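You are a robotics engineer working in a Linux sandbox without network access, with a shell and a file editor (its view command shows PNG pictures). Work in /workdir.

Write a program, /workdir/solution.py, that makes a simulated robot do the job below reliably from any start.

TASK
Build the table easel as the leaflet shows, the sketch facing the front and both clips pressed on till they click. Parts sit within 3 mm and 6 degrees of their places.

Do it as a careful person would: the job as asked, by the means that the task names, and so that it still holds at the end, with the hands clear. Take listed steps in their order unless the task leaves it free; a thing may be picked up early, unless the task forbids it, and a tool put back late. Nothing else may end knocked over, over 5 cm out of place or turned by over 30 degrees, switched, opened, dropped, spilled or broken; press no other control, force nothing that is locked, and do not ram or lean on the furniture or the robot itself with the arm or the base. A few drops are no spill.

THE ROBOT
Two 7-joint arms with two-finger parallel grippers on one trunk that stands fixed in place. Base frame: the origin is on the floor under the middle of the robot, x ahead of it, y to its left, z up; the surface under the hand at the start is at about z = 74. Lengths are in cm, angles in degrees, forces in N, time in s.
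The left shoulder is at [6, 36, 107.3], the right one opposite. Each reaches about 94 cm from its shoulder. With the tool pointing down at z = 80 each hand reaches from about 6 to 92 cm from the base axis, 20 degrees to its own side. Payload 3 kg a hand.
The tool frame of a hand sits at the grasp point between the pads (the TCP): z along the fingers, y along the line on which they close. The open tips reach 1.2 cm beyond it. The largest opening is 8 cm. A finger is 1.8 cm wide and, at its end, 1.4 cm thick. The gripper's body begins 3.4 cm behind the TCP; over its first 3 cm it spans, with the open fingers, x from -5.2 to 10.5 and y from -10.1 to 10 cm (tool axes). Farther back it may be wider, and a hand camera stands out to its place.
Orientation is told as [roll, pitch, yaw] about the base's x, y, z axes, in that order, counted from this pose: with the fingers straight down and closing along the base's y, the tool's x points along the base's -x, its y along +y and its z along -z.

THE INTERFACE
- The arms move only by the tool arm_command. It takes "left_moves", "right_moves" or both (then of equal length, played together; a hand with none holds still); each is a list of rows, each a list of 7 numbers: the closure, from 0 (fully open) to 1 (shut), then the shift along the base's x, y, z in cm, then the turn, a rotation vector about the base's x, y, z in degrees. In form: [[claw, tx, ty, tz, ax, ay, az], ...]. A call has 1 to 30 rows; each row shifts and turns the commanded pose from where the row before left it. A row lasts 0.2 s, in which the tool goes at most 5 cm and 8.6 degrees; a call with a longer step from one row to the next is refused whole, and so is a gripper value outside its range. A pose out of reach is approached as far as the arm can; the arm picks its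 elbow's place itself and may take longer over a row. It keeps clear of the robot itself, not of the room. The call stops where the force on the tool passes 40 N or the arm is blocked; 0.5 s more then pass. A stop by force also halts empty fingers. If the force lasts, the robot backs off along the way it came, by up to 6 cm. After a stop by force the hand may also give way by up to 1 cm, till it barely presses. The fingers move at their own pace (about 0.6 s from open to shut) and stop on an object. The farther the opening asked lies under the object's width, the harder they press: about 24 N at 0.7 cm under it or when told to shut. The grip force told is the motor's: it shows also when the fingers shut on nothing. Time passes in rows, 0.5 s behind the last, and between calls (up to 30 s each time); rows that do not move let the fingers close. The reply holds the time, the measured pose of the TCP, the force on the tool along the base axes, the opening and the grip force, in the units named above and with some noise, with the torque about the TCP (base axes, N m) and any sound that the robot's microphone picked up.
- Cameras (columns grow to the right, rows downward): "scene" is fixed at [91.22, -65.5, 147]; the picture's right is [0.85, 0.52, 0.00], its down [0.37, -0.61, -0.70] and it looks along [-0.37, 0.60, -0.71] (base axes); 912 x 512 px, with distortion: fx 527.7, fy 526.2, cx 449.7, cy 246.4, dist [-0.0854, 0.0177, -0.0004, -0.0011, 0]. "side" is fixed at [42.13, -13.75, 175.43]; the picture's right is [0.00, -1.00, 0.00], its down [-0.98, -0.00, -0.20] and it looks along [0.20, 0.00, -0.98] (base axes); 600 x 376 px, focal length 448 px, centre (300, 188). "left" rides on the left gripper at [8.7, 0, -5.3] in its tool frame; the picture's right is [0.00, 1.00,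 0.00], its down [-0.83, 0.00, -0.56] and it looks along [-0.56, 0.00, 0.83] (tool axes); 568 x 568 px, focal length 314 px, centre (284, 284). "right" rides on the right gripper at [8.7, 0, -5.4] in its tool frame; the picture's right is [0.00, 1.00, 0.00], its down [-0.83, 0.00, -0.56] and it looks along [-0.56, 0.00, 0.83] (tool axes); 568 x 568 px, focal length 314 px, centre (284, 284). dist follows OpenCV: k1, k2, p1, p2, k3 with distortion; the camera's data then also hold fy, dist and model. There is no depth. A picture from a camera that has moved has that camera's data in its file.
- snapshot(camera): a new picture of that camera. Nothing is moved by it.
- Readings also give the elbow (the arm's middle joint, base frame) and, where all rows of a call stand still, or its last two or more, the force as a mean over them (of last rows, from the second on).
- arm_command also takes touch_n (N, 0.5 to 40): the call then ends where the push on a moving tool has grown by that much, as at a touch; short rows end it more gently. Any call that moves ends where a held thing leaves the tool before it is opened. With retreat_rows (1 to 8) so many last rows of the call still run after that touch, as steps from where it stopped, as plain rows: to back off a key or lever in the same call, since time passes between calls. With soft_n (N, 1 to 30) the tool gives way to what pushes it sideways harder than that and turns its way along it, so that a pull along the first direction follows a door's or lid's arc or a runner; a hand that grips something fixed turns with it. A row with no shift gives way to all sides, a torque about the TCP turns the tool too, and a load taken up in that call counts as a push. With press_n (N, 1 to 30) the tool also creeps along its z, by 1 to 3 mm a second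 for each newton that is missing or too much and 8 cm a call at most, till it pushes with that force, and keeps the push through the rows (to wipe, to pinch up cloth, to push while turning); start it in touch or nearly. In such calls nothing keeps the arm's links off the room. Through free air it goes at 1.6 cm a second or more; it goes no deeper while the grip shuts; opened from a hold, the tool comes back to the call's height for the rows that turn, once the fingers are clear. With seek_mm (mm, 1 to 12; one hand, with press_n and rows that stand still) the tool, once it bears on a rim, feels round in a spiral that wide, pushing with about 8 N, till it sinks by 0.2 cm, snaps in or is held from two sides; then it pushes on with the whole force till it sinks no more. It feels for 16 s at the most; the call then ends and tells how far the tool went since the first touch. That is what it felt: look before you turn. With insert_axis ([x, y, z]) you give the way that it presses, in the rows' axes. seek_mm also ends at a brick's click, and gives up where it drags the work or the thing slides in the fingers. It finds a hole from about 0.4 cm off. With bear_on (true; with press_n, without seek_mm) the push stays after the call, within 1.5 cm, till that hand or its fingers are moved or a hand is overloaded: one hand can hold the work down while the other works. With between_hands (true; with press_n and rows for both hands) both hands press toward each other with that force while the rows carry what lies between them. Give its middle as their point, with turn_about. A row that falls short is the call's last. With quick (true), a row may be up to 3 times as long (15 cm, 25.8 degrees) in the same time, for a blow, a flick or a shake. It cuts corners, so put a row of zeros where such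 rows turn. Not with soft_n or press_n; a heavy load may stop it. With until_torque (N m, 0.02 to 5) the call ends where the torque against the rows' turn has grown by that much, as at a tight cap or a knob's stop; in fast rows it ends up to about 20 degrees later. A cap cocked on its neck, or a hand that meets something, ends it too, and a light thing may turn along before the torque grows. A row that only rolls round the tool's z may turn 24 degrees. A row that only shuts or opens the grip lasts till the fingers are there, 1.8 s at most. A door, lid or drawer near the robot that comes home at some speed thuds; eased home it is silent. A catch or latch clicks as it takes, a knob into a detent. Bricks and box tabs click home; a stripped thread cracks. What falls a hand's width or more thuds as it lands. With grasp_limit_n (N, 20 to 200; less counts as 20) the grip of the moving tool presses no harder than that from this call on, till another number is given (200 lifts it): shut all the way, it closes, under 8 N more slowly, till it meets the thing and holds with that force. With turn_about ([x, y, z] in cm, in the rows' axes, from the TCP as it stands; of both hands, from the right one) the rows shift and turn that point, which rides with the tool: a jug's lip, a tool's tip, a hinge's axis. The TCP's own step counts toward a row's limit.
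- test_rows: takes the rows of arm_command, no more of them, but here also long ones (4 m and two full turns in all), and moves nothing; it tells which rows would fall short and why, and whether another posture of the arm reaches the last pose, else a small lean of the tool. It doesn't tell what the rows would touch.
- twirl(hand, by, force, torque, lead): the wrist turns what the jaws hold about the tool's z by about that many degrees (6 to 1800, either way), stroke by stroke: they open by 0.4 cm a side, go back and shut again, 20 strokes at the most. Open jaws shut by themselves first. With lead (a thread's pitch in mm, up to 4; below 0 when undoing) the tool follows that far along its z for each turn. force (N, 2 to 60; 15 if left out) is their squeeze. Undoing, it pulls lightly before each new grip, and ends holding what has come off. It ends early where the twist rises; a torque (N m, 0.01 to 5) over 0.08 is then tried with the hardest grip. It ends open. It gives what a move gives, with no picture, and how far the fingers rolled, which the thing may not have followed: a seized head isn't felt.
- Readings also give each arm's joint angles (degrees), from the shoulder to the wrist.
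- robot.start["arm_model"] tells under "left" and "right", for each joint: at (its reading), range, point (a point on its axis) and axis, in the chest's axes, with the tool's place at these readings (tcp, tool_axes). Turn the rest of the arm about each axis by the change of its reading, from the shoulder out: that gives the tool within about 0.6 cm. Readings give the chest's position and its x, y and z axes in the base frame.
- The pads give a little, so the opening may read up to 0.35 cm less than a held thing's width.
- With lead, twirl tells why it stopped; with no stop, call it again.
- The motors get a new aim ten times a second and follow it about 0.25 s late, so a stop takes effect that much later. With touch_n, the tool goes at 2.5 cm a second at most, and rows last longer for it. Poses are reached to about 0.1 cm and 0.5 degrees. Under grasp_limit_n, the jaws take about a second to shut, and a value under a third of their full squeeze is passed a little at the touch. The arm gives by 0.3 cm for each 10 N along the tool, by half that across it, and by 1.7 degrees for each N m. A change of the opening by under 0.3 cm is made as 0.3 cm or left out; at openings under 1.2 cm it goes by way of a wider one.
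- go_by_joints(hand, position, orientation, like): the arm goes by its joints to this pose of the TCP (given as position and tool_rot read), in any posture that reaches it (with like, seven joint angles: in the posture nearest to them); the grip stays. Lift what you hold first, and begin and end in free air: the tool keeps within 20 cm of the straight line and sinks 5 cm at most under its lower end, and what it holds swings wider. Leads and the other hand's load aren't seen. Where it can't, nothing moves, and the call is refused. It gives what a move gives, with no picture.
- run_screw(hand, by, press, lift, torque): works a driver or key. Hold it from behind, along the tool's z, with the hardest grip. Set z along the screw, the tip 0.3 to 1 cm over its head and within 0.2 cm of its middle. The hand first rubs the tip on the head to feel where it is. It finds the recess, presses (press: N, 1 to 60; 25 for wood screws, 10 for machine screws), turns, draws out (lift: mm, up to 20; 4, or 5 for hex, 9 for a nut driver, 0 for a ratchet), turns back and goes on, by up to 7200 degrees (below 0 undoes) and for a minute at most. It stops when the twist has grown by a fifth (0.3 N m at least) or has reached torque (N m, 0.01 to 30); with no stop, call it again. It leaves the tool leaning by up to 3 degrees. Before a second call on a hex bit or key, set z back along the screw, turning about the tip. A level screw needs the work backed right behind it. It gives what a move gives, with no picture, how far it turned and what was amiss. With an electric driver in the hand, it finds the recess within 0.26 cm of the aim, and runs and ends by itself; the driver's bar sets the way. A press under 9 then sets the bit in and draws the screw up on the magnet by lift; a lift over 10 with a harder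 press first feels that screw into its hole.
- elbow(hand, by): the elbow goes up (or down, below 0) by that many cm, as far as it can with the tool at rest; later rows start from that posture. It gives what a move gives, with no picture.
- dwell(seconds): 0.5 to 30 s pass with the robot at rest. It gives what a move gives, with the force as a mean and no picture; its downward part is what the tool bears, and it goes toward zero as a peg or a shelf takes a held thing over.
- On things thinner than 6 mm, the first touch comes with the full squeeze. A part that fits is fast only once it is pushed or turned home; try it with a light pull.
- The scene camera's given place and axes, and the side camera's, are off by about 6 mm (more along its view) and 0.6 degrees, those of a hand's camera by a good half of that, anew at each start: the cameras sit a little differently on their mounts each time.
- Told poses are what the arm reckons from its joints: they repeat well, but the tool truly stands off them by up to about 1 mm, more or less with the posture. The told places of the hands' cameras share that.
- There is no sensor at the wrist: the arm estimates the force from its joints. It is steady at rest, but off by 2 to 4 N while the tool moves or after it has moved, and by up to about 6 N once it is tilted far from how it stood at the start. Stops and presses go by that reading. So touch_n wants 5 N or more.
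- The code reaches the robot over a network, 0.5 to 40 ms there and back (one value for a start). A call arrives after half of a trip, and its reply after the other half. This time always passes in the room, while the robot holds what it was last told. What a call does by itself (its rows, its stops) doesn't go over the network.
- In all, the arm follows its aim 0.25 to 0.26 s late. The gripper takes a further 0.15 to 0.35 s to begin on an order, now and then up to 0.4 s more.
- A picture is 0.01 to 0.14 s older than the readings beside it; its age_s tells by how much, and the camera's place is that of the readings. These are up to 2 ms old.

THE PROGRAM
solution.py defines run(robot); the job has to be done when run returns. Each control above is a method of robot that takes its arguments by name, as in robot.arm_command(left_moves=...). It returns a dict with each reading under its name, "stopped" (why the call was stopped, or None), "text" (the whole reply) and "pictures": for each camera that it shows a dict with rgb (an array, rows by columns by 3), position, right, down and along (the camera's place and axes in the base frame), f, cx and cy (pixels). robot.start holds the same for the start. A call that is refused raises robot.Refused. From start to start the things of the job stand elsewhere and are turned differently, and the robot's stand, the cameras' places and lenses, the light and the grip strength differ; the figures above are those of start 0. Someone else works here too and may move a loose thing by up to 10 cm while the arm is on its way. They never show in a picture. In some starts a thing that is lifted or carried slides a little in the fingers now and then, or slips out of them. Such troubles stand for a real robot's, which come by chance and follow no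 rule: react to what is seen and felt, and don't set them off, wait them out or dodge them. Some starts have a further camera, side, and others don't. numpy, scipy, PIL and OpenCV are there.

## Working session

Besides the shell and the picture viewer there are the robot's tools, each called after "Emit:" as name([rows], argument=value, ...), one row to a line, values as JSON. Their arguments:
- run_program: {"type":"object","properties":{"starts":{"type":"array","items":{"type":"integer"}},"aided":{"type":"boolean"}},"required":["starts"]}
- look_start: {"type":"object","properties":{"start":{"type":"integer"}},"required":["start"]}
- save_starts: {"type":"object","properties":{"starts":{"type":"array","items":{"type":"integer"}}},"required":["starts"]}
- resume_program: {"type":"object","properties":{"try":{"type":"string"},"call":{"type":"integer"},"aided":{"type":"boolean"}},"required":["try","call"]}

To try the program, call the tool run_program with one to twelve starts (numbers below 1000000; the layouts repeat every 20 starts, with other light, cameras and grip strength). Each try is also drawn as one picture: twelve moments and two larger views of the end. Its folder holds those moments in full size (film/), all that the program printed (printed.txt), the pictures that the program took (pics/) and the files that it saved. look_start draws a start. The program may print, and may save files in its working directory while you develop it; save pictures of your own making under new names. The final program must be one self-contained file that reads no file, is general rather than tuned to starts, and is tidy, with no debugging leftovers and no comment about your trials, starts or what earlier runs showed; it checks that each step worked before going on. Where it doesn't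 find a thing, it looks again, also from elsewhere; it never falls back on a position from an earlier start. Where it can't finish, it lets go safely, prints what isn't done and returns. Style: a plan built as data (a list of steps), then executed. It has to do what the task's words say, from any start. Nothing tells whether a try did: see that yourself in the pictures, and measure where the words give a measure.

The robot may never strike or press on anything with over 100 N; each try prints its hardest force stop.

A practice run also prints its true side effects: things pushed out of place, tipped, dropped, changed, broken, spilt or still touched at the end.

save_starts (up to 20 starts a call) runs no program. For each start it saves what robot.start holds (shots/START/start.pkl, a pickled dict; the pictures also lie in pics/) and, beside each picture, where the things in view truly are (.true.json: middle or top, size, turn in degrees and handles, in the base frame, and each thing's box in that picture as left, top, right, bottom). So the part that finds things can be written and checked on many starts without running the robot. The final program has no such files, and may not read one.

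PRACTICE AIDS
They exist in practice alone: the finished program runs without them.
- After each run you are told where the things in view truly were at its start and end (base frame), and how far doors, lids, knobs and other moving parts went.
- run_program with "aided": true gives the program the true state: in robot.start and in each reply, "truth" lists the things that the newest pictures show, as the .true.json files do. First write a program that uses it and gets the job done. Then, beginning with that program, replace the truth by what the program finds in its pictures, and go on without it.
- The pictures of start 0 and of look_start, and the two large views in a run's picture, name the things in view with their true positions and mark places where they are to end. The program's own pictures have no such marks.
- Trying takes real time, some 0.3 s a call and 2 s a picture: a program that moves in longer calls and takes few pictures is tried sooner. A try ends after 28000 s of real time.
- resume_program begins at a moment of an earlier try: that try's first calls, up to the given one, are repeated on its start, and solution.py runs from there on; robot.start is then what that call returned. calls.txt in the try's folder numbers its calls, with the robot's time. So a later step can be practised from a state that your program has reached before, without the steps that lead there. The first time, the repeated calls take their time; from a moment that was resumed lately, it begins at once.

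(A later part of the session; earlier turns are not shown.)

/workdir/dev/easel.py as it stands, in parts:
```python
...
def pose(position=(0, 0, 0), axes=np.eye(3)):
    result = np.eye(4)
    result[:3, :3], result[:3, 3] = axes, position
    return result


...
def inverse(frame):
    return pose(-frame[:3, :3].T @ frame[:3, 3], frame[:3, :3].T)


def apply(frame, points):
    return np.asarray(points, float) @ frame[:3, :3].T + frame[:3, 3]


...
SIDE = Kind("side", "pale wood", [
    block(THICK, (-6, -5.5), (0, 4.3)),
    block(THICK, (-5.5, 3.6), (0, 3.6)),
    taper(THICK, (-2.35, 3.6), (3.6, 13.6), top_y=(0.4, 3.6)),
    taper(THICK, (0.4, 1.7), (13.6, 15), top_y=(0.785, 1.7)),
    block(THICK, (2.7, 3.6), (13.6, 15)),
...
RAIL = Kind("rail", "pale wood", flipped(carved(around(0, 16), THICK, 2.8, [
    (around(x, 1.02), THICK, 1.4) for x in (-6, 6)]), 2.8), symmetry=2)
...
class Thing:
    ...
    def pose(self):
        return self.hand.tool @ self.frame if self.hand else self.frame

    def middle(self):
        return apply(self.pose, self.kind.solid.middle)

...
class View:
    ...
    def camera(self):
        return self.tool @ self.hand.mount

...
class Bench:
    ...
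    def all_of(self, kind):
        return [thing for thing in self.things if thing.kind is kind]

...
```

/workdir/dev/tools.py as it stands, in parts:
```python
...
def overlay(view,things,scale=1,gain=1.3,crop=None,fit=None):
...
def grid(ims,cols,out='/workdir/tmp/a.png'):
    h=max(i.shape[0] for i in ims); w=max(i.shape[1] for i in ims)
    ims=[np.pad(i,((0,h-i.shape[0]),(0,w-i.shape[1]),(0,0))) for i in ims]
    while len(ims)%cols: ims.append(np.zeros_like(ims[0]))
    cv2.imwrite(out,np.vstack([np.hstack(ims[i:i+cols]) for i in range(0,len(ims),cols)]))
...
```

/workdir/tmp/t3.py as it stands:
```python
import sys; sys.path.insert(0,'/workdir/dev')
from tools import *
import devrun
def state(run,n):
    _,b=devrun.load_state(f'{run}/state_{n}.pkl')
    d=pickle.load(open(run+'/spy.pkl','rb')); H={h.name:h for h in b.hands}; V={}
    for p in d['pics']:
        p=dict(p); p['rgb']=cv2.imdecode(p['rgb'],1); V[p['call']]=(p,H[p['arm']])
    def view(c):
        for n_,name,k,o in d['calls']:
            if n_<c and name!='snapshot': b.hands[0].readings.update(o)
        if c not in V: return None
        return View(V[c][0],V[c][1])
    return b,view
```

```bash
cd /workdir; cp solution.py tmp/fallback_029.py; ls runs/029_start19; grep -n -i "left the tool" runs/029_start19/calls.txt | cut -c1-200; for d in runs/02[78]_*; do grep " review " $d/log.txt | sed "s/^/${d#runs/} /" | sed 's/review//; s/[()]//g' | cut -c1-230; done
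```

```text
calls.txt
film
film.png
pics
printed.txt
solution.py
027_start1 310 363s  base 0.81 680 rack 0.85 181 holder 0.92 566 side 0.88 150 side 0.95 332 board 0.79 729 clip 1 54 clip 0.96 56 ledge 0.96 144 rail 0.93 242 cup 0.85 86
027_start1 593 726s  base 0.89 1036 rack 0.98 1412 holder 0.98 757 side 0.87 134 side 0.83 215 board 0.86 955 clip 0.89 123 clip 0.96 181 ledge 0.84 491 rail 0.91 312 rail 0.71 82 cup 0.77 61
027_start13 216 296s  base 0.9 2141 rack 0.97 2064 holder 0.92 1089 side 0.92 560 side 0.94 700 board 0.84 770 clip 0.94 103 clip 0.95 145 rail 0.92 853 rail 0.89 548 cup 0.93 352
027_start13 243 346s  base 0.91 2129 rack 0.97 2125 holder 0.92 1097 side 0.92 560 side 0.94 697 board 0.83 770 clip 0.9 103 clip 0.96 145 rail 0.94 848 rail 0.88 539 cup 0.95 350
027_start13 270 399s  base 0.91 2131 rack 0.98 2066 holder 0.92 1096 side 0.93 560 side 0.94 695 board 0.8 721 clip 0.94 103 clip 0.97 145 rail 0.91 849 rail 0.87 538 cup 0.94 353
027_start13 297 448s  base 0.9 2127 rack 0.97 2120 holder 0.92 1087 side 0.92 564 side 0.94 697 board 0.81 777 clip 0.94 103 clip 0.94 145 rail 0.93 853 rail 0.88 541 cup 0.93 353
027_start13 324 499s  base 0.92 2132 rack 0.97 2064 holder 0.93 1107 side 0.93 566 side 0.93 696 board 0.82 772 clip 0.93 102 clip 0.96 145 rail 0.92 852 rail 0.88 542 cup 0.94 347
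027_start13 351 551s  base 0.9 2148 rack 0.97 2116 holder 0.92 1089 side 0.93 567 side 0.95 703 board 0.82 767 clip 0.95 102 clip 0.97 144 rail 0.91 857 rail 0.88 543 cup 0.93 351
027_start13 378 601s  base 0.91 2130 rack 0.97 2123 holder 0.93 1083 side 0.93 566 side 0.95 696 board 0.81 769 clip 0.95 102 clip 0.97 145 rail 0.93 853 rail 0.89 541 cup 0.94 350
027_start13 405 654s  base 0.9 2150 rack 0.97 2057 holder 0.92 1089 side 0.92 566 side 0.94 693 board 0.81 770 clip 0.95 102 clip 0.97 145 rail 0.93 846 rail 0.9 541 cup 0.93 349
027_start17 428 521s  base 0.9 989 rack 1 1320 holder 0.99 928 side 0.97 94 side 0.86 93 board 0.91 1040 clip 0.98 126 clip 0.98 131 ledge 0.91 339 rail 0.8 30 rail 0.88 103 cup 0.78 72
027_start2 275 363s  base 0.88 528 rack 0.99 1109 holder 1 177 side 0.93 183 side 0.96 255 clip 0 0 clip 0.77 13 ledge 0.8 277 rail 0.97 334 rail 0.88 160 cup 0.22 9
027_start2 286 400s  base 0.87 538 rack 0.99 1110 holder 1 174 side 0.94 183 side 0.94 255 clip 0 0 clip 0.93 14 ledge 0.82 275 rail 0.96 335 rail 0.88 160 cup 1 5
027_start2 297 437s  base 0.87 532 rack 0.99 1113 holder 1 182 side 0.94 180 side 0.95 257 clip 0 0 clip 0.93 14 ledge 0.81 275 rail 0.98 335 rail 0.86 160 cup 0.86 7
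027_start2 308 472s  base 0.88 524 rack 0.99 1108 holder 1 176 side 0.93 183 side 0.95 257 clip 0 0 clip 1 12 ledge 0.82 278 rail 0.98 334 rail 0.88 160 cup 1 5
027_start2 319 506s  base 0.88 521 rack 0.99 1119 holder 1 182 side 0.92 182 side 0.95 259 clip 0 0 clip 0.93 14 ledge 0.8 275 rail 0.97 337 rail 0.86 157 cup 1 6
027_start2 330 544s  base 0.88 530 rack 0.99 1115 holder 1 179 side 0.91 186 side 0.96 251 clip 0 0 clip 0.86 14 ledge 0.82 277 rail 0.97 332 rail 0.89 159 cup 1 6
027_start2 341 580s  base 0.88 523 rack 1 1110 holder 1 181 side 0.92 183 side 0.95 255 clip 0 0 clip 0.77 13 ledge 0.81 279 rail 0.96 333 rail 0.87 158 cup 0.33 9
027_start2 352 618s  base 0.87 532 rack 0.99 1118 holder 1 175 side 0.94 181 side 0.96 252 clip 0 0 clip 0.93 14 ledge 0.8 284 rail 0.97 330 rail 0.87 156 cup 0 0
027_start4 478 615s  base 0.92 977 rack 1 1064 holder 0.99 1077 side 0.87 258 side 0.83 203 board 0.97 716 clip 0.99 96 clip 0.96 154 ledge 0.86 463 rail 0.96 396 rail 0.96 392 cup 0.75 77
027_start5 190 267s  base 0.9 1512 rack 0.97 2070 holder 0.91 738 side 0.92 621 side 0.92 754 board 0.92 550 clip 0.98 93 clip 0.97 94 ledge 0.72 741 rail 0.91 654 cup 0.91 109
027_start5 210 308s  base 0.93 1133 rack 0.96 1617 holder 0.9 735 side 0.91 377 side 0.89 497 board 0.92 547 clip 0.99 93 clip 0.98 94 ledge 0.8 367 rail 0.9 455 cup 0.87 110 rail 0.98 260
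027_start5 230 343s  base 0.94 1136 rack 0.96 1612 holder 0.9 732 side 0.93 367 side 0.89 502 board 0.92 552 clip 0.99 93 clip 0.97 94 ledge 0.8 368 rail 0.93 467 cup 0.87 110 rail 0.98 260
027_start5 250 379s  base 0.94 1135 rack 0.96 1615 holder 0.91 726 side 0.92 369 side 0.91 493 board 0.91 549 clip 0.98 93 clip 0.97 94 ledge 0.8 367 rail 0.89 465 cup 0.92 111 rail 0.98 260
027_start5 270 415s  base 0.94 1140 rack 0.96 1585 holder 0.89 729 side 0.92 371 side 0.89 497 board 0.92 549 clip 0.99 93 clip 0.96 94 ledge 0.79 368 rail 0.91 457 cup 0.89 109 rail 0.98 260
027_start5 290 451s  base 0.94 1136 rack 0.95 1613 holder 0.9 732 side 0.91 368 side 0.89 498 board 0.92 552 clip 0.97 93 clip 1 94 ledge 0.81 369 rail 0.92 465 cup 0.88 110 rail 0.97 261
027_start5 310 488s  base 0.93 1138 rack 0.95 1615 holder 0.91 728 side 0.92 376 side 0.9 495 board 0.91 548 clip 0.97 93 clip 0.97 94 ledge 0.81 365 rail 0.91 461 cup 0.89 110 rail 0.97 260
027_start5 330 524s  base 0.94 1132 rack 0.96 1578 holder 0.89 718 side 0.93 366 side 0.9 499 board 0.93 552 clip 0.98 93 clip 0.96 94 ledge 0.81 368 rail 0.9 462 cup 0.88 110 rail 0.97 265
028_start0 436 606s  base 0.87 830 rack 0.98 1618 holder 0.97 837 side 0.85 188 side 0.85 96 board 0.88 1044 clip 0.96 161 clip 0.84 110 ledge 0.89 479 rail 0.96 167 rail 0.61 93 cup 0.82 45
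028_start10 215 324s  base 0.92 487 rack 0 0 holder 0.92 695 side 0.75 12 side 0.85 204 board 0.92 490 clip 0.99 92 clip 0.97 98 rail 0.69 65 rail 0.93 175 cup 0.89 118
028_start10 226 343s  base 0.88 489 rack 0 0 holder 0.92 697 side 0.67 12 side 0.85 190 board 0.91 497 clip 0.99 92 clip 0.97 98 rail 0.73 67 rail 0.9 174 cup 0.92 115
028_start10 237 361s  base 0.9 486 rack 0 0 holder 0.92 689 side 0.75 12 side 0.87 208 board 0.91 489 clip 0.99 92 clip 0.94 98 rail 0.69 67 rail 0.9 182 cup 0.93 123
028_start10 317 480s  base 0.81 2066 rack 0.98 2577 holder 0.93 1246 side 0.69 640 side 0.74 853 board 0.9 729 clip 0.93 103 clip 0.95 153 rail 0.93 973 rail 0.94 641 cup 0.94 312
028_start10 572 803s  base 0.92 800 rack 0.99 1438 holder 1 940 side 0.83 77 side 0.92 258 board 0.84 930 clip 0.99 156 clip 0.92 38 rail 0.94 113 rail 0.93 267 cup 0.83 54 ledge 0.89 472
028_start11 303 360s  base 0.96 671 rack 0.88 95 holder 0.86 645 side 0.53 286 side 0.95 273 board 0.77 581 clip 1 92 clip 0.97 95 ledge 0.96 57 rail 0.82 182 cup 0.88 60
028_start11 333 420s  base 0.94 1186 rack 0.99 1248 holder 0.87 978 side 0.89 384 board 0.7 678 clip 1 91 clip 0.93 146 ledge 0.86 224 rail 0.95 223 rail 0.62 367 cup 0.89 61 side 0.56 680
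028_start11 353 458s  base 0.94 1186 rack 0.99 1252 holder 0.88 978 side 0.92 373 board 0.7 683 clip 0.98 92 clip 0.92 146 ledge 0.88 230 rail 0.96 223 rail 0.58 361 cup 0.95 60 side 0.64 694
028_start11 385 525s  base 0.8 2616 rack 0.97 2189 holder 0.89 1571 side 0.84 879 board 0.71 906 clip 0.96 181 clip 0.94 240 ledge 0.95 377 rail 0.96 375 cup 0.95 107 rail 0.97 374
028_start11 437 648s  base 0.78 1472 rack 0.98 1268 holder 0.91 990 side 0.86 424 board 0.71 658 clip 0.98 89 clip 0.94 145 ledge 0.97 213 rail 0.96 218 cup 0.95 61 rail 0.96 221
028_start11 489 768s  base 0.79 1473 rack 0.97 1275 holder 0.91 991 side 0.87 426 board 0.71 664 clip 0.98 92 clip 0.95 145 ledge 0.99 210 rail 0.96 215 cup 0.85 61 rail 0.97 216
028_start11 541 884s  base 0.79 1478 rack 0.98 1278 holder 0.9 991 side 0.85 429 board 0.73 662 clip 1 89 clip 0.97 145 ledge 0.98 210 rail 0.96 220 cup 0.98 61 rail 0.96 223
028_start12 95 154s  base 0.78 2701 rack 0.91 2557 holder 0.95 1320 side 0.92 697 board 0.77 1038 clip 0.97 79 clip 0.96 149 ledge 0.95 947 rail 0.99 545 rail 0.97 869 cup 0.89 271
028_start12 115 195s  base 0.9 1286 rack 0.92 1150 holder 0.96 800 side 0.91 349 board 0.79 874 clip 0.96 79 clip 1 64 ledge 0.96 308 rail 0.99 269 rail 0.97 424 cup 0.89 196 side 0.98 585
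028_start12 135 231s  base 0.89 1303 rack 0.92 1151 holder 0.96 854 side 0.92 354 board 0.8 870 clip 0.94 79 clip 1 61 ledge 0.96 300 rail 0.99 253 rail 0.97 423 cup 0.89 200 side 0.97 586
028_start12 155 267s  base 0.89 1287 rack 0.92 1144 holder 0.96 810 side 0.91 348 board 0.8 878 clip 0.95 78 clip 1 61 ledge 0.95 302 rail 1 258 rail 0.97 418 cup 0.9 202 side 0.98 584
028_start12 175 302s  base 0.9 1294 rack 0.92 1145 holder 0.96 803 side 0.92 349 board 0.8 871 clip 0.95 79 clip 1 61 ledge 0.96 294 rail 0.99 274 rail 0.96 425 cup 0.87 198 side 0.98 585
028_start12 195 338s  base 0.89 1304 rack 0.92 1142 holder 0.96 823 side 0.95 353 board 0.8 876 clip 0.95 79 clip 1 61 ledge 0.95 298 rail 1 255 rail 0.96 423 cup 0.9 205 side 0.98 591
028_start12 215 374s  base 0.89 1296 rack 0.93 1124 holder 0.95 815 side 0.91 354 board 0.81 872 clip 0.95 78 clip 1 61 ledge 0.96 297 rail 0.99 264 rail 0.96 424 cup 0.9 210 side 0.98 586
028_start12 235 410s  base 0.9 1289 rack 0.91 1144 holder 0.95 805 side 0.93 367 board 0.79 881 clip 0.94 79 clip 1 61 ledge 0.96 289 rail 0.99 272 rail 0.96 429 cup 0.89 209 side 0.97 590
028_start14 85 138s  base 0.96 2793 rack 0.86 2945 holder 0.93 638 side 0.92 748 board 0.86 566 clip 0.93 68 clip 0.93 72 ledge 0.98 1051 rail 0.97 719 rail 0.98 600 cup 0.89 166
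028_start14 430 607s  base 0.95 1000 rack 0.99 1420 holder 0.99 890 side 0.89 175 board 0.95 976 clip 0.98 131 clip 0.98 106 ledge 0.84 346 rail 0.92 183 rail 0.91 374 cup 0.81 80 side 0.9 259
028_start15 420 610s  base 0.87 1146 rack 0.99 1438 holder 0.98 771 side 0.89 246 side 0.88 298 board 0.87 509 clip 0.95 171 clip 0.9 115 ledge 0.56 257 rail 0.98 458 rail 0.91 490 cup 0.8 74
028_start15 440 657s  base 0.86 1153 rack 0.99 1444 holder 0.97 778 side 0.84 274 side 0.81 329 board 0.84 559 clip 0.95 164 clip 0.9 114 rail 0.97 461 rail 0.92 466 cup 0.8 74 ledge 0.77 345
028_start15 460 695s  base 0.87 1153 rack 0.99 1426 holder 0.97 770 side 0.85 270 side 0.82 327 board 0.82 564 clip 0.96 167 clip 0.9 136 rail 0.98 457 rail 0.91 462 cup 0.81 72 ledge 0.79 340
028_start15 480 734s  base 0.87 1152 rack 0.99 1443 holder 0.97 772 side 0.83 273 side 0.8 324 board 0.83 571 clip 0.94 162 clip 0.89 136 rail 0.98 458 rail 0.92 463 cup 0.82 77 ledge 0.79 345
028_start15 500 772s  base 0.86 1160 rack 0.99 1417 holder 0.97 775 side 0.83 271 side 0.82 326 board 0.84 584 clip 0.95 166 clip 0.86 114 rail 0.97 465 rail 0.9 490 cup 0.82 72 ledge 0.75 355
028_start15 520 812s  base 0.86 1152 rack 0.99 1437 holder 0.97 772 side 0.84 273 side 0.81 329 board 0.85 581 clip 0.96 163 clip 0.85 114 rail 0.98 460 rail 0.91 463 cup 0.79 73 ledge 0.81 340
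028_start15 540 851s  base 0.85 1150 rack 0.99 1431 holder 0.97 774 side 0.83 272 side 0.83 324 board 0.85 582 clip 0.95 164 clip 0.89 114 rail 0.98 462 rail 0.91 487 cup 0.78 74 ledge 0.78 343
028_start15 560 889s  base 0.86 1152 rack 0.99 1435 holder 0.97 774 side 0.84 269 side 0.78 331 board 0.83 562 clip 0.95 161 clip 0.88 111 rail 0.96 472 rail 0.91 469 cup 0.82 79 ledge 0.74 363
028_start16 296 405s  base 0.78 1846 rack 0.91 2866 holder 0.96 1592 side 0.33 652 side 0.35 528 clip 0.93 160 clip 0.98 84 ledge 0.58 1053 rail 0.58 604 rail 0.38 1063 cup 0.89 466
028_start16 447 652s  base 0.88 845 rack 0.99 1402 holder 0.99 1085 clip 0.92 151 clip 0.93 136 cup 0.55 134 board 0.76 692 ledge 0.76 376 rail 0.85 272 rail 0.84 250 side 0.72 133 side 0.77 173
028_start16 467 699s  base 0.74 993 rack 0.99 1397 holder 0.99 1082 clip 0.88 131 clip 0.95 134 board 0.77 686 ledge 0.76 372 rail 0.82 281 rail 0.86 250 side 0.72 130 side 0.79 170 cup 0.73 105
028_start16 487 742s  base 0.74 995 rack 0.99 1402 holder 0.99 1087 clip 0.92 131 clip 0.92 119 board 0.76 683 ledge 0.74 371 rail 0.83 286 rail 0.84 250 side 0.7 134 side 0.74 171 cup 0.73 102
028_start16 507 789s  base 0.74 1006 rack 0.99 1415 holder 0.99 1079 clip 0.92 133 clip 0.95 121 board 0.77 689 ledge 0.76 372 rail 0.81 284 rail 0.84 251 side 0.73 131 side 0.74 176 cup 0.73 104
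028_start16 527 831s  base 0.74 1007 rack 0.98 1409 holder 0.99 1086 clip 0.92 132 clip 0.91 121 board 0.77 698 ledge 0.74 374 rail 0.85 283 rail 0.84 250 side 0.72 130 side 0.74 173 cup 0.74 105
028_start16 547 872s  base 0.74 1001 rack 0.99 1403 holder 0.99 1078 clip 0.88 132 clip 0.93 123 board 0.77 686 ledge 0.76 374 rail 0.84 285 rail 0.86 264 side 0.74 133 side 0.77 174 cup 0.71 101
028_start16 567 912s  base 0.76 999 rack 0.99 1408 holder 0.99 1083 clip 0.88 131 clip 0.94 119 board 0.77 688 ledge 0.76 375 rail 0.83 283 rail 0.87 264 side 0.73 131 side 0.75 173 cup 0.76 99
028_start16 587 954s  base 0.76 997 rack 0.99 1380 holder 0.99 1086 clip 0.94 131 clip 0.94 117 board 0.76 683 ledge 0.76 370 rail 0.84 283 rail 0.84 251 side 0.7 131 side 0.73 173 cup 0.79 101
028_start16 607 996s  base 0.75 1010 rack 0.99 1441 holder 0.99 1085 clip 0.89 132 clip 0.92 118 board 0.75 686 ledge 0.75 373 rail 0.83 284 rail 0.86 282 side 0.7 135 side 0.71 177 cup 0.74 104
028_start3 111 181s  base 0.93 1385 rack 0.99 1199 holder 0.96 784 side 0.93 695 side 0.87 533 board 0.76 521 clip 0.98 90 clip 0.97 109 ledge 0.98 162 rail 1 405 rail 1 374 cup 0.97 110
028_start3 131 225s  base 0.93 1389 rack 0.99 1195 holder 0.95 788 side 0.93 690 side 0.89 522 board 0.75 522 clip 0.99 90 clip 0.98 108 ledge 0.98 162 rail 1 405 rail 1 373 cup 0.9 119
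028_start3 151 272s  base 0.93 1386 rack 0.99 1206 holder 0.94 790 side 0.95 688 side 0.89 523 board 0.74 511 clip 0.97 90 clip 0.98 108 ledge 0.99 162 rail 1 400 rail 1 370 cup 0.96 110
028_start3 171 315s  base 0.93 1386 rack 0.99 1185 holder 0.95 784 side 0.94 691 side 0.9 524 board 0.76 524 clip 0.99 90 clip 0.99 104 ledge 0.98 164 rail 1 405 rail 1 375 cup 0.95 112
028_start3 191 362s  base 0.93 1392 rack 0.99 1214 holder 0.9 776 side 0.95 690 side 0.87 532 board 0.75 514 clip 0.98 90 clip 0.99 110 ledge 0.98 163 rail 1 407 rail 1 375 cup 0.92 116
028_start3 211 407s  base 0.93 1392 rack 0.99 1206 holder 0.94 779 side 0.94 690 side 0.88 534 board 0.74 516 clip 0.97 90 clip 0.98 110 ledge 0.99 159 rail 1 406 rail 1 377 cup 0.94 114
028_start3 231 453s  base 0.93 1385 rack 0.98 1198 holder 0.89 782 side 0.94 689 side 0.88 538 board 0.76 522 clip 0.97 90 clip 1 109 ledge 0.99 157 rail 1 406 rail 1 372 cup 0.95 108
028_start3 251 497s  base 0.93 1389 rack 0.99 1204 holder 0.96 794 side 0.95 694 side 0.88 526 board 0.76 517 clip 0.99 90 clip 0.99 109 ledge 0.97 159 rail 1 405 rail 1 373 cup 0.96 108
028_start6 95 153s  base 0.95 2532 rack 0.94 2464 holder 0.96 1189 side 0.94 686 board 0.76 1062 clip 0.94 184 clip 1 74 ledge 0.99 973 rail 0.99 587 rail 0.98 870 cup 0.21 257
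028_start6 115 194s  base 0.95 1411 rack 0.95 1227 holder 0.96 850 side 0.94 309 board 0.76 882 clip 0.96 109 clip 1 73 ledge 0.98 483 rail 0.99 276 rail 0.98 414 side 1 419 cup 0.91 246
028_start6 135 230s  base 0.94 1404 rack 0.95 1230 holder 0.95 856 side 0.94 308 board 0.75 889 clip 0.96 112 clip 1 73 ledge 0.98 480 rail 0.99 282 rail 0.98 410 side 0.99 416 cup 0.91 247
028_start6 155 264s  base 0.94 1406 rack 0.96 1230 holder 0.95 851 side 0.95 305 board 0.75 887 clip 0.94 112 clip 1 73 ledge 0.98 478 rail 0.97 277 rail 0.98 409 side 1 416 cup 0.9 248
028_start6 175 297s  base 0.95 1405 rack 0.96 1242 holder 0.95 852 side 0.94 306 board 0.76 887 clip 0.96 112 clip 1 73 ledge 0.98 478 rail 0.99 281 rail 0.99 413 side 0.99 417 cup 0.91 250
028_start6 195 331s  base 0.95 1408 rack 0.96 1243 holder 0.96 851 side 0.95 311 board 0.77 885 clip 0.96 110 clip 1 73 ledge 0.98 481 rail 0.99 280 rail 0.99 414 side 0.99 418 cup 0.89 249
028_start6 215 366s  base 0.95 1409 rack 0.96 1231 holder 0.96 856 side 0.94 312 board 0.77 881 clip 0.95 110 clip 1 73 ledge 0.99 485 rail 0.99 280 rail 0.98 412 side 0.99 419 cup 0.91 249
028_start6 235 402s  base 0.95 1405 rack 0.96 1234 holder 0.95 858 side 0.95 307 board 0.77 886 clip 0.97 111 clip 1 73 ledge 0.98 483 rail 0.99 280 rail 0.98 409 side 0.99 421 cup 0.9 249
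028_start7 418 580s  base 0.94 1125 rack 0.97 1513 holder 0.98 1151 side 0.89 248 side 0.89 265 board 0.98 555 clip 0.91 140 clip 0.96 105 ledge 0.91 460 rail 0.95 499 rail 0.91 340 cup 0.72 127
028_start8 284 388s  base 0.86 1550 rack 0.98 1072 holder 0.77 1823 side 0.81 391 side 0.89 714 clip 0.99 150 clip 0.97 178 ledge 0.9 1394 rail 0.93 735 rail 0.92 592 cup 0.91 343
028_start8 457 638s  base 0.91 913 rack 0.99 1043 holder 0.98 1325 side 0.89 154 side 0.87 362 clip 0.85 96 clip 0.93 94 ledge 0.85 514 rail 0.94 484 rail 0.9 460 cup 0.73 45 board 0.91 766
028_start9 346 452s  base 0.88 738 rack 1 1234 holder 0.96 77 side 0.78 170 side 0.82 276 board 0.43 14 clip 1 16 clip 1 3 rail 0.96 390 rail 0.92 225 cup 1 20
028_start9 363 494s  base 0.89 716 rack 0.99 1196 holder 0.95 79 side 0.8 173 side 0.79 214 board 0.44 16 clip 1 16 clip 1 3 rail 0.96 380 rail 0.89 195 cup 0.97 36
028_start9 496 656s  base 0.87 731 rack 1 1243 holder 0.95 78 side 0.81 172 side 0.77 275 board 0.43 14 clip 1 16 clip 1 3 rail 0.96 388 rail 0.91 227 cup 1 19
028_start9 639 832s  base 0.89 725 rack 1 1242 holder 0.98 81 side 0.79 172 side 0.78 271 board 0.44 16 clip 1 16 clip 1 3 rail 0.97 388 rail 0.9 227 cup 1 21
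028_start9 782 1006s  base 0.88 724 rack 1 1244 holder 0.97 77 side 0.79 168 side 0.82 276 board 0.43 14 clip 1 16 clip 0 0 rail 0.96 386 rail 0.93 220 cup 1 19
028_start9 918 1171s  base 0.88 729 rack 1 1231 holder 0.95 78 side 0.82 171 side 0.81 275 board 0.44 16 clip 1 16 clip 1 3 rail 0.96 387 rail 0.91 223 cup 1 20
028_start9 1054 1336s  base 0.88 729 rack 1 1236 holder 0.95 82 side 0.81 172 side 0.81 272 board 0.44 16 clip 0.94 16 clip 0 0 rail 0.97 385 rail 0.91 225 cup 1 21
028_start9 1190 1502s  base 0.88 736 rack 1 1233 holder 0.97 79 side 0.78 174 side 0.82 274 board 0.44 16 clip 1 16 clip 1 3 rail 0.97 388 rail 0.92 229 cup 1 20
```

View /workdir/runs/029_start19/film.png

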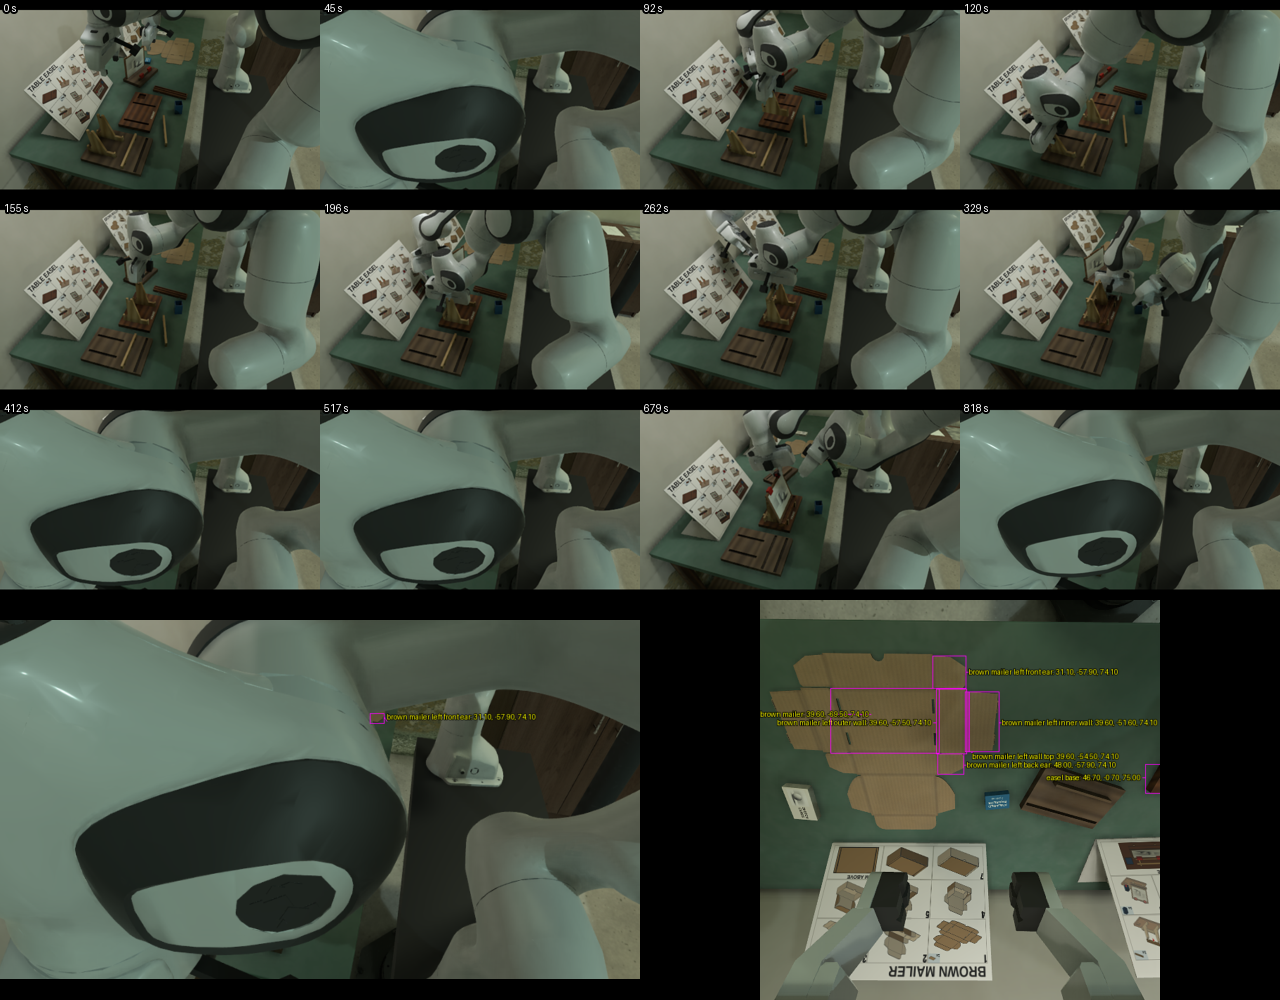

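```bash
cd /workdir; for d in runs/027_start{1,4,17} runs/028_start{0,7,8,10,14,15,16}; do echo "$d $(grep 'seated board' $d/log.txt | tail -1 | cut -d' ' -f6-)"; done; grep -v " measure " runs/028_start16/log.txt | sed -n '/==== board/,$p' | grep -v "seeking\|review\|watcher\|relocate" | head -62 | cut -c1-130; grep -n "pressed" runs/02[78]*/log.txt | cut -c1-140 | sed 's/log.txt:[0-9]*//' | head -24
```

```text
runs/027_start1 board [-0.19 -0.26 -0.08 -1.07 0.06 0.09]
runs/027_start4 board [0.05 -0.23 -0.04 -0.93 -0.03 0.04]
runs/027_start17 board [-0.11 -0.25 -0.07 -1.13 0.02 0.04]
runs/028_start0 board [-0.03 -0.27 -0.07 -1.06 -0.01 0.07]
runs/028_start7 board [-0.14 -0.22 -0.03 -0.86 -0.1 0.28]
runs/028_start8 board [0.31 -0.27 -0.08 -1.08 -0.07 0.12]
runs/028_start10 board [-0.26 -0.21 -0.05 -0.73 0.18 -0.27]
runs/028_start14 board [0.06 -0.26 -0.08 -1.02 -0.02 0.01]
runs/028_start15 board [0.24 -0.27 -0.07 -1.07 -0.07 0.05]
runs/028_start16 board [0.25 -0.25 -0.07 -1.16 0.2 0.07]
240 315s ==== board
240 315s way board right [0 0 13.3] 0.6 18.35 [52.73 10.08 79.56] None
248 331s gripped 0.58 30.1 [-1.7 0.6 1]
252 337s at [9.22] [[0.33 -2.83]] 0.01
253 337s at [9.23] [[0.35 -2.85]] 0.01
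256 343s at [1.57] [[-0.02 -0.51]] -0.01
256 343s rim 0.7 0 [0 0]
260 349s down -0.35 False [0.36] [[-0.02 -0.17]] [-0.7 -1 -0.2]
261 349s at [0.35] [[-0.06 -0.15]] -0.01
263 351s home False [-0.13] [[0.01 0.04]] [-0.3 -0.2 4.4] (0 0)
264 351s at [-0.13] [[0 0.01]] 0
268 356s released 0.88 [-0.07 0.36 -0.07 1.49 0.36 0.14]
268 356s PRINT Looking again, because the part is not in its seat.
268 356s TROUBLE the part is not in its seat
296 405s found board 0.79 [54.42 11.7 86.86] [0 -0.32 0.95]
296 405s found ledge 0.68 [51.89 9.38 78.98] [0 0 1]
296 405s found rail 0.74 [58.52 15.1 78.07] [0 0 1]
296 405s found rail 0.64 [56.49 13.39 88.43] [0 0.02 1]
312 453s found side 0.68 [51.02 16.59 82.35] [0 0 1]
312 453s found side 0.63 [58.73 7.39 82.33] [0 0 1]
312 453s   seated left side [0.01 0.02 0 -0.06 -0.16 0.29]
312 453s   seated right side [0 -0.01 -0.01 -0.09 0 0.32]
312 453s   seated low rail [-0.03 -0.01 0.02 -0.22 0.03 -0.16]
312 453s   seated top rail [-0.04 0 -0.01 1.23 0.09 -0.04]
312 453s   seated ledge [0.08 0 0 0.03 -0.02 -0.28]
312 453s   seated board [-0.07 -0.03 -0.03 -0.03 -0.08 0.07]
312 453s ==== left clip
312 453s way left clip left [0 0 2] 1.3 18.47 [52.29 17.1 92.41] None
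320 470s gripped 1.26 29.9 [0.1 0.2 -1.4]
324 476s refit clip 0.76 (0.86 93) [0.14 0.03 -0.06] [-0.33 0.57 -0.07]
324 476s at [6.63] [[-0.16 -0.9]] 0
328 483s at [6.69] [[-0.19 -0.93]] 0
332 487s at [2.3] [[-0.01 0]] 0
332 487s rim 1.4 0 [0 0]
336 492s down -0.35 False [1.06] [[-0.07 0.02]] [-0.7 -0.2 -1.6]
338 492s refit clip 0.73 (0.79 130) [0 0.02 0.01] [-0.38 0.17 -0.04]
338 492s at [0.97] [[-0.07 0.04]] 0
338 492s rim 0.5 0 [0 0]
343 499s down -0.35 False [0.09] [[0.01 0.03]] [-1.7 -0.9 0.1]
345 499s at [0.19] [[-0.02 -0.05]] 0
347 502s home True [0.17] [[0.03 0.03]] [-0.2 0.3 1.1] (0 0)
348 505s heard snap
348 505s pressed 18 True [-0.05] [[0.07 0.03]] [2.1 1.6 15.2]
353 509s released 0.95 [0.02 0.04 0.01 0.16 -1 0.09]
353 509s ==== right clip
353 509s way right clip left [0 0 2] 1.3 20.69 [59.55 8.58 92.31] None
361 526s gripped 1.26 30.2 [-0.5 0.3 -0.3]
365 532s at [6.6] [[0.07 -1.08]] 0
369 538s at [6.79] [[-0.18 -1.1]] 0
373 542s at [2.36] [[-0.05 -0.06]] 0
373 542s rim 1.4 0 [0 0]
377 547s down -0.35 False [1.07] [[-0.07 0.01]] [-0.1 -0.9 -0.8]
379 547s at [1.09] [[-0.1 0.04]] 0
379 547s rim 0.5 0 [0 0]
384 553s down -0.35 False [0.21] [[-0.01 0.01]] [0.3 -1.4 -1.9]
386 553s at [0.22] [[0 -0.03]] 0
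388 556s home False [0.13] [[0.1 0]] [-0.2 0.5 5.4] (0 0)
389 559s heard snap
389 559s pressed 18 True [-0.06] [[0.21 -0.03]] [-1.2 2.3 18.4]
394 564s released 0.98 [0.04 0 -0.01 0.13 -1.13 0.38]
394 564s ==== cup
394 564s way cup right [-1.1 0 4.6] 3.6 22.6 [64.76 5.01 74.81] None
runs/027_start1/:494 598s pressed 18 True [-0.02] [[-0.09 -0.02]] [5 -0.7 16.6]
runs/027_start1/:535 647s pressed 18 True [-0.06] [[0.01 -0.04]] [1.9 -3.2 18.2]
runs/027_start17/:322 386s pressed 18 True [-0.04] [[-0.06 -0.02]] [4.8 2.8 16.7]
runs/027_start17/:370 440s pressed 18 True [-0.05] [[0.01 -0.05]] [6.5 -0.8 17.3]
runs/027_start4/:380 466s pressed 18 True [-0.08] [[0 -0.03]] [-3 4.2 19.1]
runs/027_start4/:420 519s pressed 18 True [-0.15] [[0.02 0.07]] [-1.6 6.1 17]
runs/028_start0/:335 462s pressed 18 True [-0.03] [[-0.03 0.01]] [4.1 -0.2 17.8]
runs/028_start0/:376 515s pressed 18 True [-0.05] [[0.03 0.06]] [5.5 -1.3 17]
runs/028_start10/:452 640s pressed 18 True [-0.07] [[0.06 -0.31]] [-7.3 -5.3 15.5]
runs/028_start10/:514 714s pressed 18 True [-0.13] [[-0.18 -0.07]] [-9.8 1.4 17.1]
runs/028_start14/:330 459s pressed 18 True [-0.09] [[0.07 0.04]] [-4.9 1.4 16.3]
runs/028_start14/:371 513s pressed 18 True [-0.15] [[0.21 -0.02]] [-0.6 0.5 18.3]
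runs/028_start15/:312 447s pressed 18 True [-0.07] [[0.06 -0.17]] [-7 -1.1 15.6]
runs/028_start15/:353 502s pressed 18 True [-0.03] [[0.18 -0.17]] [-5.7 1.1 16]
runs/028_start16/:348 505s pressed 18 True [-0.05] [[0.07 0.03]] [2.1 1.6 15.2]
runs/028_start16/:389 559s pressed 18 True [-0.06] [[0.21 -0.03]] [-1.2 2.3 18.4]
runs/028_start7/:318 430s pressed 18 True [-0.18] [[0.02 0.04]] [2.3 3.7 17.4]
runs/028_start7/:359 482s pressed 18 True [-0.08] [[0.07 0]] [1.3 2.2 18]
runs/028_start8/:355 483s pressed 18 True [-0.13] [[0.15 -0.1]] [-5.7 1.9 18.7]
runs/028_start8/:396 531s pressed 18 True [-0.14] [[0.22 -0.09]] [-3.3 0.9 17.9]
```

```bash
cd /workdir; cat tmp/calls.py; python3 tmp/calls.py runs/028_start16 386 392 v | cut -c1-420
```

```text
import sys,pickle
d=pickle.load(open(sys.argv[1]+'/spy.pkl','rb'))
a,b=int(sys.argv[2]),int(sys.argv[3])
for n,name,k,o in d['calls']:
    if a<=n<=b and name!='snapshot':
        kk={x:(len(y) if isinstance(y,list) else y) for x,y in k.items()}
        print(n,name,kk)
        if len(sys.argv)>4: print(o['text']); print([x for x in o])
        else:
            h='left' if 'left_moves' in k else 'right'
            print('   ',o['t'],o[h+'_position'],o[h+'_tool_rot'],'F',o[h+'_wrist_force'],'T',o[h+'_torque'],'gap',o[h+'_finger_gap'],o[h+'_grip_force'],o['stopped'])
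387 arm_command {'left_moves': 2, 'touch_n': 7}
t: 554.8
left_position: [60.17, 8.89, 94.27]
left_tool_rot: [-19.8, -6.8, -47.8]
left_wrist_force: [0.2, -1.4, -1.9]
left_torque: [0.28, -0.08, -0.01]
left_finger_gap: 1.26
left_grip_force: 29.6
left_joint angles: [19.2, 20.3, 2.8, 111.2, 24.6, 54.1, -42.7]
left_elbow: [23.5, 29.52, 134.1]
right_position: [49.04, -2.43, 102.81]
right_tool_rot: [-0.2, -28.5, 44.7]
right_wrist_force: [0.6, 0.1, 0.5]
right_torque: [-0.34, -0.14, -0.02]
right_finger_gap: 7.99
right_grip_force: 0.1
right_joint angles: [25.1, -5.9, 13.9, 142.9, 14.9, 14.9, -18.8]
right_elbow: [9.39, -32.19, 139.6]
left joints allow a turn about the tool's z of: [170.0, -170.0]
chest position: [0.01, 0.01, 107.3]
chest axes: [[1.0, 0.0, 0.0], [0.0, 1.0, 0.0], [0.0, 0.0, 1.0]]
['stopped', 'text', 't', 'left_position', 'left_tool_rot', 'left_wrist_force', 'left_torque', 'left_finger_gap', 'left_grip_force', 'left_joint angles', 'left_elbow', 'right_position', 'right_tool_rot', 'right_wrist_force', 'right_torque', 'right_finger_gap', 'right_grip_force', 'right_joint angles', 'right_elbow', "left joints allow a turn about the tool's z of", 'chest position', 'chest axes']
388 arm_command {'left_moves': 5, 'touch_n': 9}
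t: 556.3
left_position: [60.22, 8.82, 94.17]
left_tool_rot: [-19.7, -7.4, -47.3]
left_wrist_force: [-0.2, 0.5, 5.4]
left_torque: [0.27, -0.17, 0.15]
left_finger_gap: 1.26
left_grip_force: 29.9
left_joint angles: [19.1, 20.2, 3.0, 111.6, 25.1, 53.1, -42.8]
left_elbow: [23.5, 29.52, 134.1]
right_position: [49.03, -2.43, 102.81]
right_tool_rot: [-0.2, -28.5, 44.7]
right_wrist_force: [0.6, 0.2, 0.6]
right_torque: [-0.36, -0.13, -0.02]
right_finger_gap: 7.99
right_grip_force: 0.1
right_joint angles: [25.0, -5.9, 13.9, 142.9, 14.9, 14.9, -18.8]
right_elbow: [9.39, -32.19, 139.6]
left joints allow a turn about the tool's z of: [170.0, -170.0]
chest position: [0.0, 0.01, 107.3]
chest axes: [[1.0, 0.0, 0.0001], [0.0, 1.0, 0.0], [-0.0001, 0.0, 1.0]]
['stopped', 'text', 't', 'left_position', 'left_tool_rot', 'left_wrist_force', 'left_torque', 'left_finger_gap', 'left_grip_force', 'left_joint angles', 'left_elbow', 'right_position', 'right_tool_rot', 'right_wrist_force', 'right_torque', 'right_finger_gap', 'right_grip_force', 'right_joint angles', 'right_elbow', "left joints allow a turn about the tool's z of", 'chest position', 'chest axes']
389 arm_command {'left_moves': 12, 'press_n': 18, 'insert_axis': 3}
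t: 559.2
left_position: [60.22, 8.68, 94.0]
left_tool_rot: [-19.6, -7.5, -47.3]
left_wrist_force: [-1.2, 2.3, 18.4]
left_mean force: [-0.96, 2.14, 17.0]
left_torque: [0.34, -0.1, 0.15]
left_finger_gap: 1.26
left_grip_force: 30.1
left_joint angles: [19.1, 20.4, 3.1, 111.7, 25.2, 52.7, -42.8]
left_elbow: [23.5, 29.52, 134.1]
right_position: [49.01, -2.43, 102.83]
right_tool_rot: [-0.2, -28.5, 44.7]
right_wrist_force: [0.6, 0.1, 0.5]
right_mean force: [0.61, 0.19, 0.55]
right_torque: [-0.33, -0.14, 0.0]
right_finger_gap: 7.99
right_grip_force: 0.1
right_joint angles: [25.0, -5.9, 13.9, 142.9, 14.9, 14.9, -18.8]
right_elbow: [9.39, -32.19, 139.6]
left joints allow a turn about the tool's z of: [220.0, -170.0]
chest position: [-0.03, 0.01, 107.3]
chest axes: [[1.0, 0.0, 0.0004], [0.0, 1.0, 0.0], [-0.0004, 0.0, 1.0]]
heard: snap
['stopped', 'text', 't', 'left_position', 'left_tool_rot', 'left_wrist_force', 'left_mean force', 'left_torque', 'left_finger_gap', 'left_grip_force', 'left_joint angles', 'left_elbow', 'right_position', 'right_tool_rot', 'right_wrist_force', 'right_mean force', 'right_torque', 'right_finger_gap', 'right_grip_force', 'right_joint angles', 'right_elbow', "left joints allow a turn about the tool's z of", 'chest positio
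390 arm_command {'left_moves': 1}
t: 561.1
left_position: [60.2, 8.7, 94.08]
left_tool_rot: [-19.7, -7.3, -47.4]
left_wrist_force: [-0.3, -0.4, -0.4]
left_mean force: [-0.14, -0.35, -0.21]
left_torque: [0.31, -0.13, 0.09]
left_finger_gap: 2.28
left_grip_force: 0.1
left_joint angles: [19.1, 20.3, 3.1, 111.6, 25.0, 53.1, -42.6]
left_elbow: [23.5, 29.52, 134.1]
right_position: [49.05, -2.43, 102.81]
right_tool_rot: [-0.2, -28.5, 44.7]
right_wrist_force: [0.9, 0.7, 0.7]
right_mean force: [0.82, 0.73, 0.71]
right_torque: [-0.44, -0.15, -0.04]
right_finger_gap: 7.99
right_grip_force: 0.0
right_joint angles: [25.0, -5.9, 13.9, 142.9, 14.9, 14.9, -18.8]
right_elbow: [9.39, -32.19, 139.6]
left joints allow a turn about the tool's z of: [220.0, -170.0]
chest position: [0.01, 0.01, 107.3]
chest axes: [[1.0, 0.0, 0.0], [0.0, 1.0, 0.0], [0.0, 0.0, 1.0]]
['stopped', 'text', 't', 'left_position', 'left_tool_rot', 'left_wrist_force', 'left_mean force', 'left_torque', 'left_finger_gap', 'left_grip_force', 'left_joint angles', 'left_elbow', 'right_position', 'right_tool_rot', 'right_wrist_force', 'right_mean force', 'right_torque', 'right_finger_gap', 'right_grip_force', 'right_joint angles', 'right_elbow', "left joints allow a turn about the tool's z of", 'chest positio
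391 arm_command {'left_moves': 4}
t: 562.4
left_position: [60.3, 9.44, 95.26]
left_tool_rot: [-19.7, -7.3, -47.4]
left_wrist_force: [-1.7, 0.7, -2.3]
left_torque: [0.16, -0.2, -0.04]
left_finger_gap: 2.28
left_grip_force: 0.1
left_joint angles: [18.5, 19.0, 2.9, 111.6, 24.6, 54.5, -42.7]
left_elbow: [23.0, 29.89, 134.48]
right_position: [49.05, -2.43, 102.81]
right_tool_rot: [-0.2, -28.5, 44.7]
right_wrist_force: [0.8, 0.8, 0.7]
right_torque: [-0.43, -0.17, -0.04]
right_finger_gap: 7.99
right_grip_force: 0.1
right_joint angles: [25.0, -5.9, 13.9, 142.9, 14.9, 14.9, -18.8]
right_elbow: [9.39, -32.19, 139.6]
left joints allow a turn about the tool's z of: [170.0, -170.0]
chest position: [0.01, 0.01, 107.3]
chest axes: [[1.0, 0.0, 0.0], [0.0, 1.0, 0.0], [0.0, 0.0, 1.0]]
['stopped', 'text', 't', 'left_position', 'left_tool_rot', 'left_wrist_force', 'left_torque', 'left_finger_gap', 'left_grip_force', 'left_joint angles', 'left_elbow', 'right_position', 'right_tool_rot', 'right_wrist_force', 'right_torque', 'right_finger_gap', 'right_grip_force', 'right_joint angles', 'right_elbow', "left joints allow a turn about the tool's z of", 'chest position', 'chest axes']
392 arm_command {'left_moves': 3}
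t: 563.5
left_position: [61.19, 10.55, 99.52]
left_tool_rot: [-19.7, -7.3, -47.4]
left_wrist_force: [-1.1, -1.2, -1.2]
left_torque: [0.32, -0.21, 0.12]
left_finger_gap: 2.28
left_grip_force: 0.1
left_joint angles: [17.4, 16.5, 2.3, 108.6, 23.3, 60.2, -41.6]
left_elbow: [21.99, 30.59, 135.3]
right_position: [49.05, -2.43, 102.81]
right_tool_rot: [-0.2, -28.5, 44.7]
right_wrist_force: [0.4, 0.4, 0.5]
right_torque: [-0.44, -0.16, -0.02]
right_finger_gap: 7.99
right_grip_force: 0.0
right_joint angles: [25.0, -5.9, 13.9, 142.9, 14.9, 14.9, -18.8]
right_elbow: [9.39, -32.19, 139.6]
left joints allow a turn about the tool's z of: [170.0, -160.0]
chest position: [0.01, 0.01, 107.3]
chest axes: [[1.0, 0.0, 0.0], [0.0, 1.0, 0.0], [0.0, 0.0, 1.0]]
['stopped', 'text', 't', 'left_position', 'left_tool_rot', 'left_wrist_force', 'left_torque', 'left_finger_gap', 'left_grip_force', 'left_joint angles', 'left_elbow', 'right_position', 'right_tool_rot', 'right_wrist_force', 'right_torque', 'right_finger_gap', 'right_grip_force', 'right_joint angles', 'right_elbow', "left joints allow a turn about the tool's z of", 'chest position', 'chest axes']
```

```bash
cd /workdir; cat > tmp/u1.py <<'E'
import sys; sys.path.insert(0,'/workdir/tmp')
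from t3 import *
ims=[]
for run,n,kind in [('runs/028_start3',111,RAIL),('runs/027_start5',190,RAIL),('runs/028_start6',95,SIDE),('runs/028_start12',95,SIDE)]:
    b,view=state(run,n)
    print(run,[(t.middle().round(1),t.pose[2,:3].round(2)) for t in b.all_of(kind)])
    d=pickle.load(open(run+'/spy.pkl','rb'))
    cs=[p['call'] for p in d['pics'] if n-26<p['call']<=n]
    t=[t for t in b.all_of(kind) if t.pose[2,2]<.9][0]
    best=None
    for c in cs:
        v=view(c); p=apply(inverse(v.camera()),t.middle()); s=np.linalg.norm(p)+np.linalg.norm(p[:2])*1.5+1000*(p[2]<0)
        if best is None or s<best[0]: best=(s,v)
    ims.append(overlay(best[1],[t],1.0))
grid(ims,2)
E
python3 tmp/u1.py
```

```text
runs/028_start3 [(array([50.5, 16.2, 74.5]), array([0.  , 1.  , 0.01])), (array([54.3, 20.9, 74.5]), array([-0.,  1.,  0.]))]
runs/027_start5 [(array([48.5,  9.7, 78.1]), array([ 0., -0.,  1.])), (array([33.3, 26.1, 74.6]), array([0., 1., 0.]))]
runs/028_start6 [(array([53.5, 18.9, 82.2]), array([ 0., -0.,  1.])), (array([69.3, 19.3, 74.4]), array([-1., -0.,  0.]))]
runs/028_start12 [(array([54.9, 12. , 82.3]), array([0., 0., 1.])), (array([62.5,  7.7, 76.4]), array([-0.97, -0.21,  0.08]))]
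```

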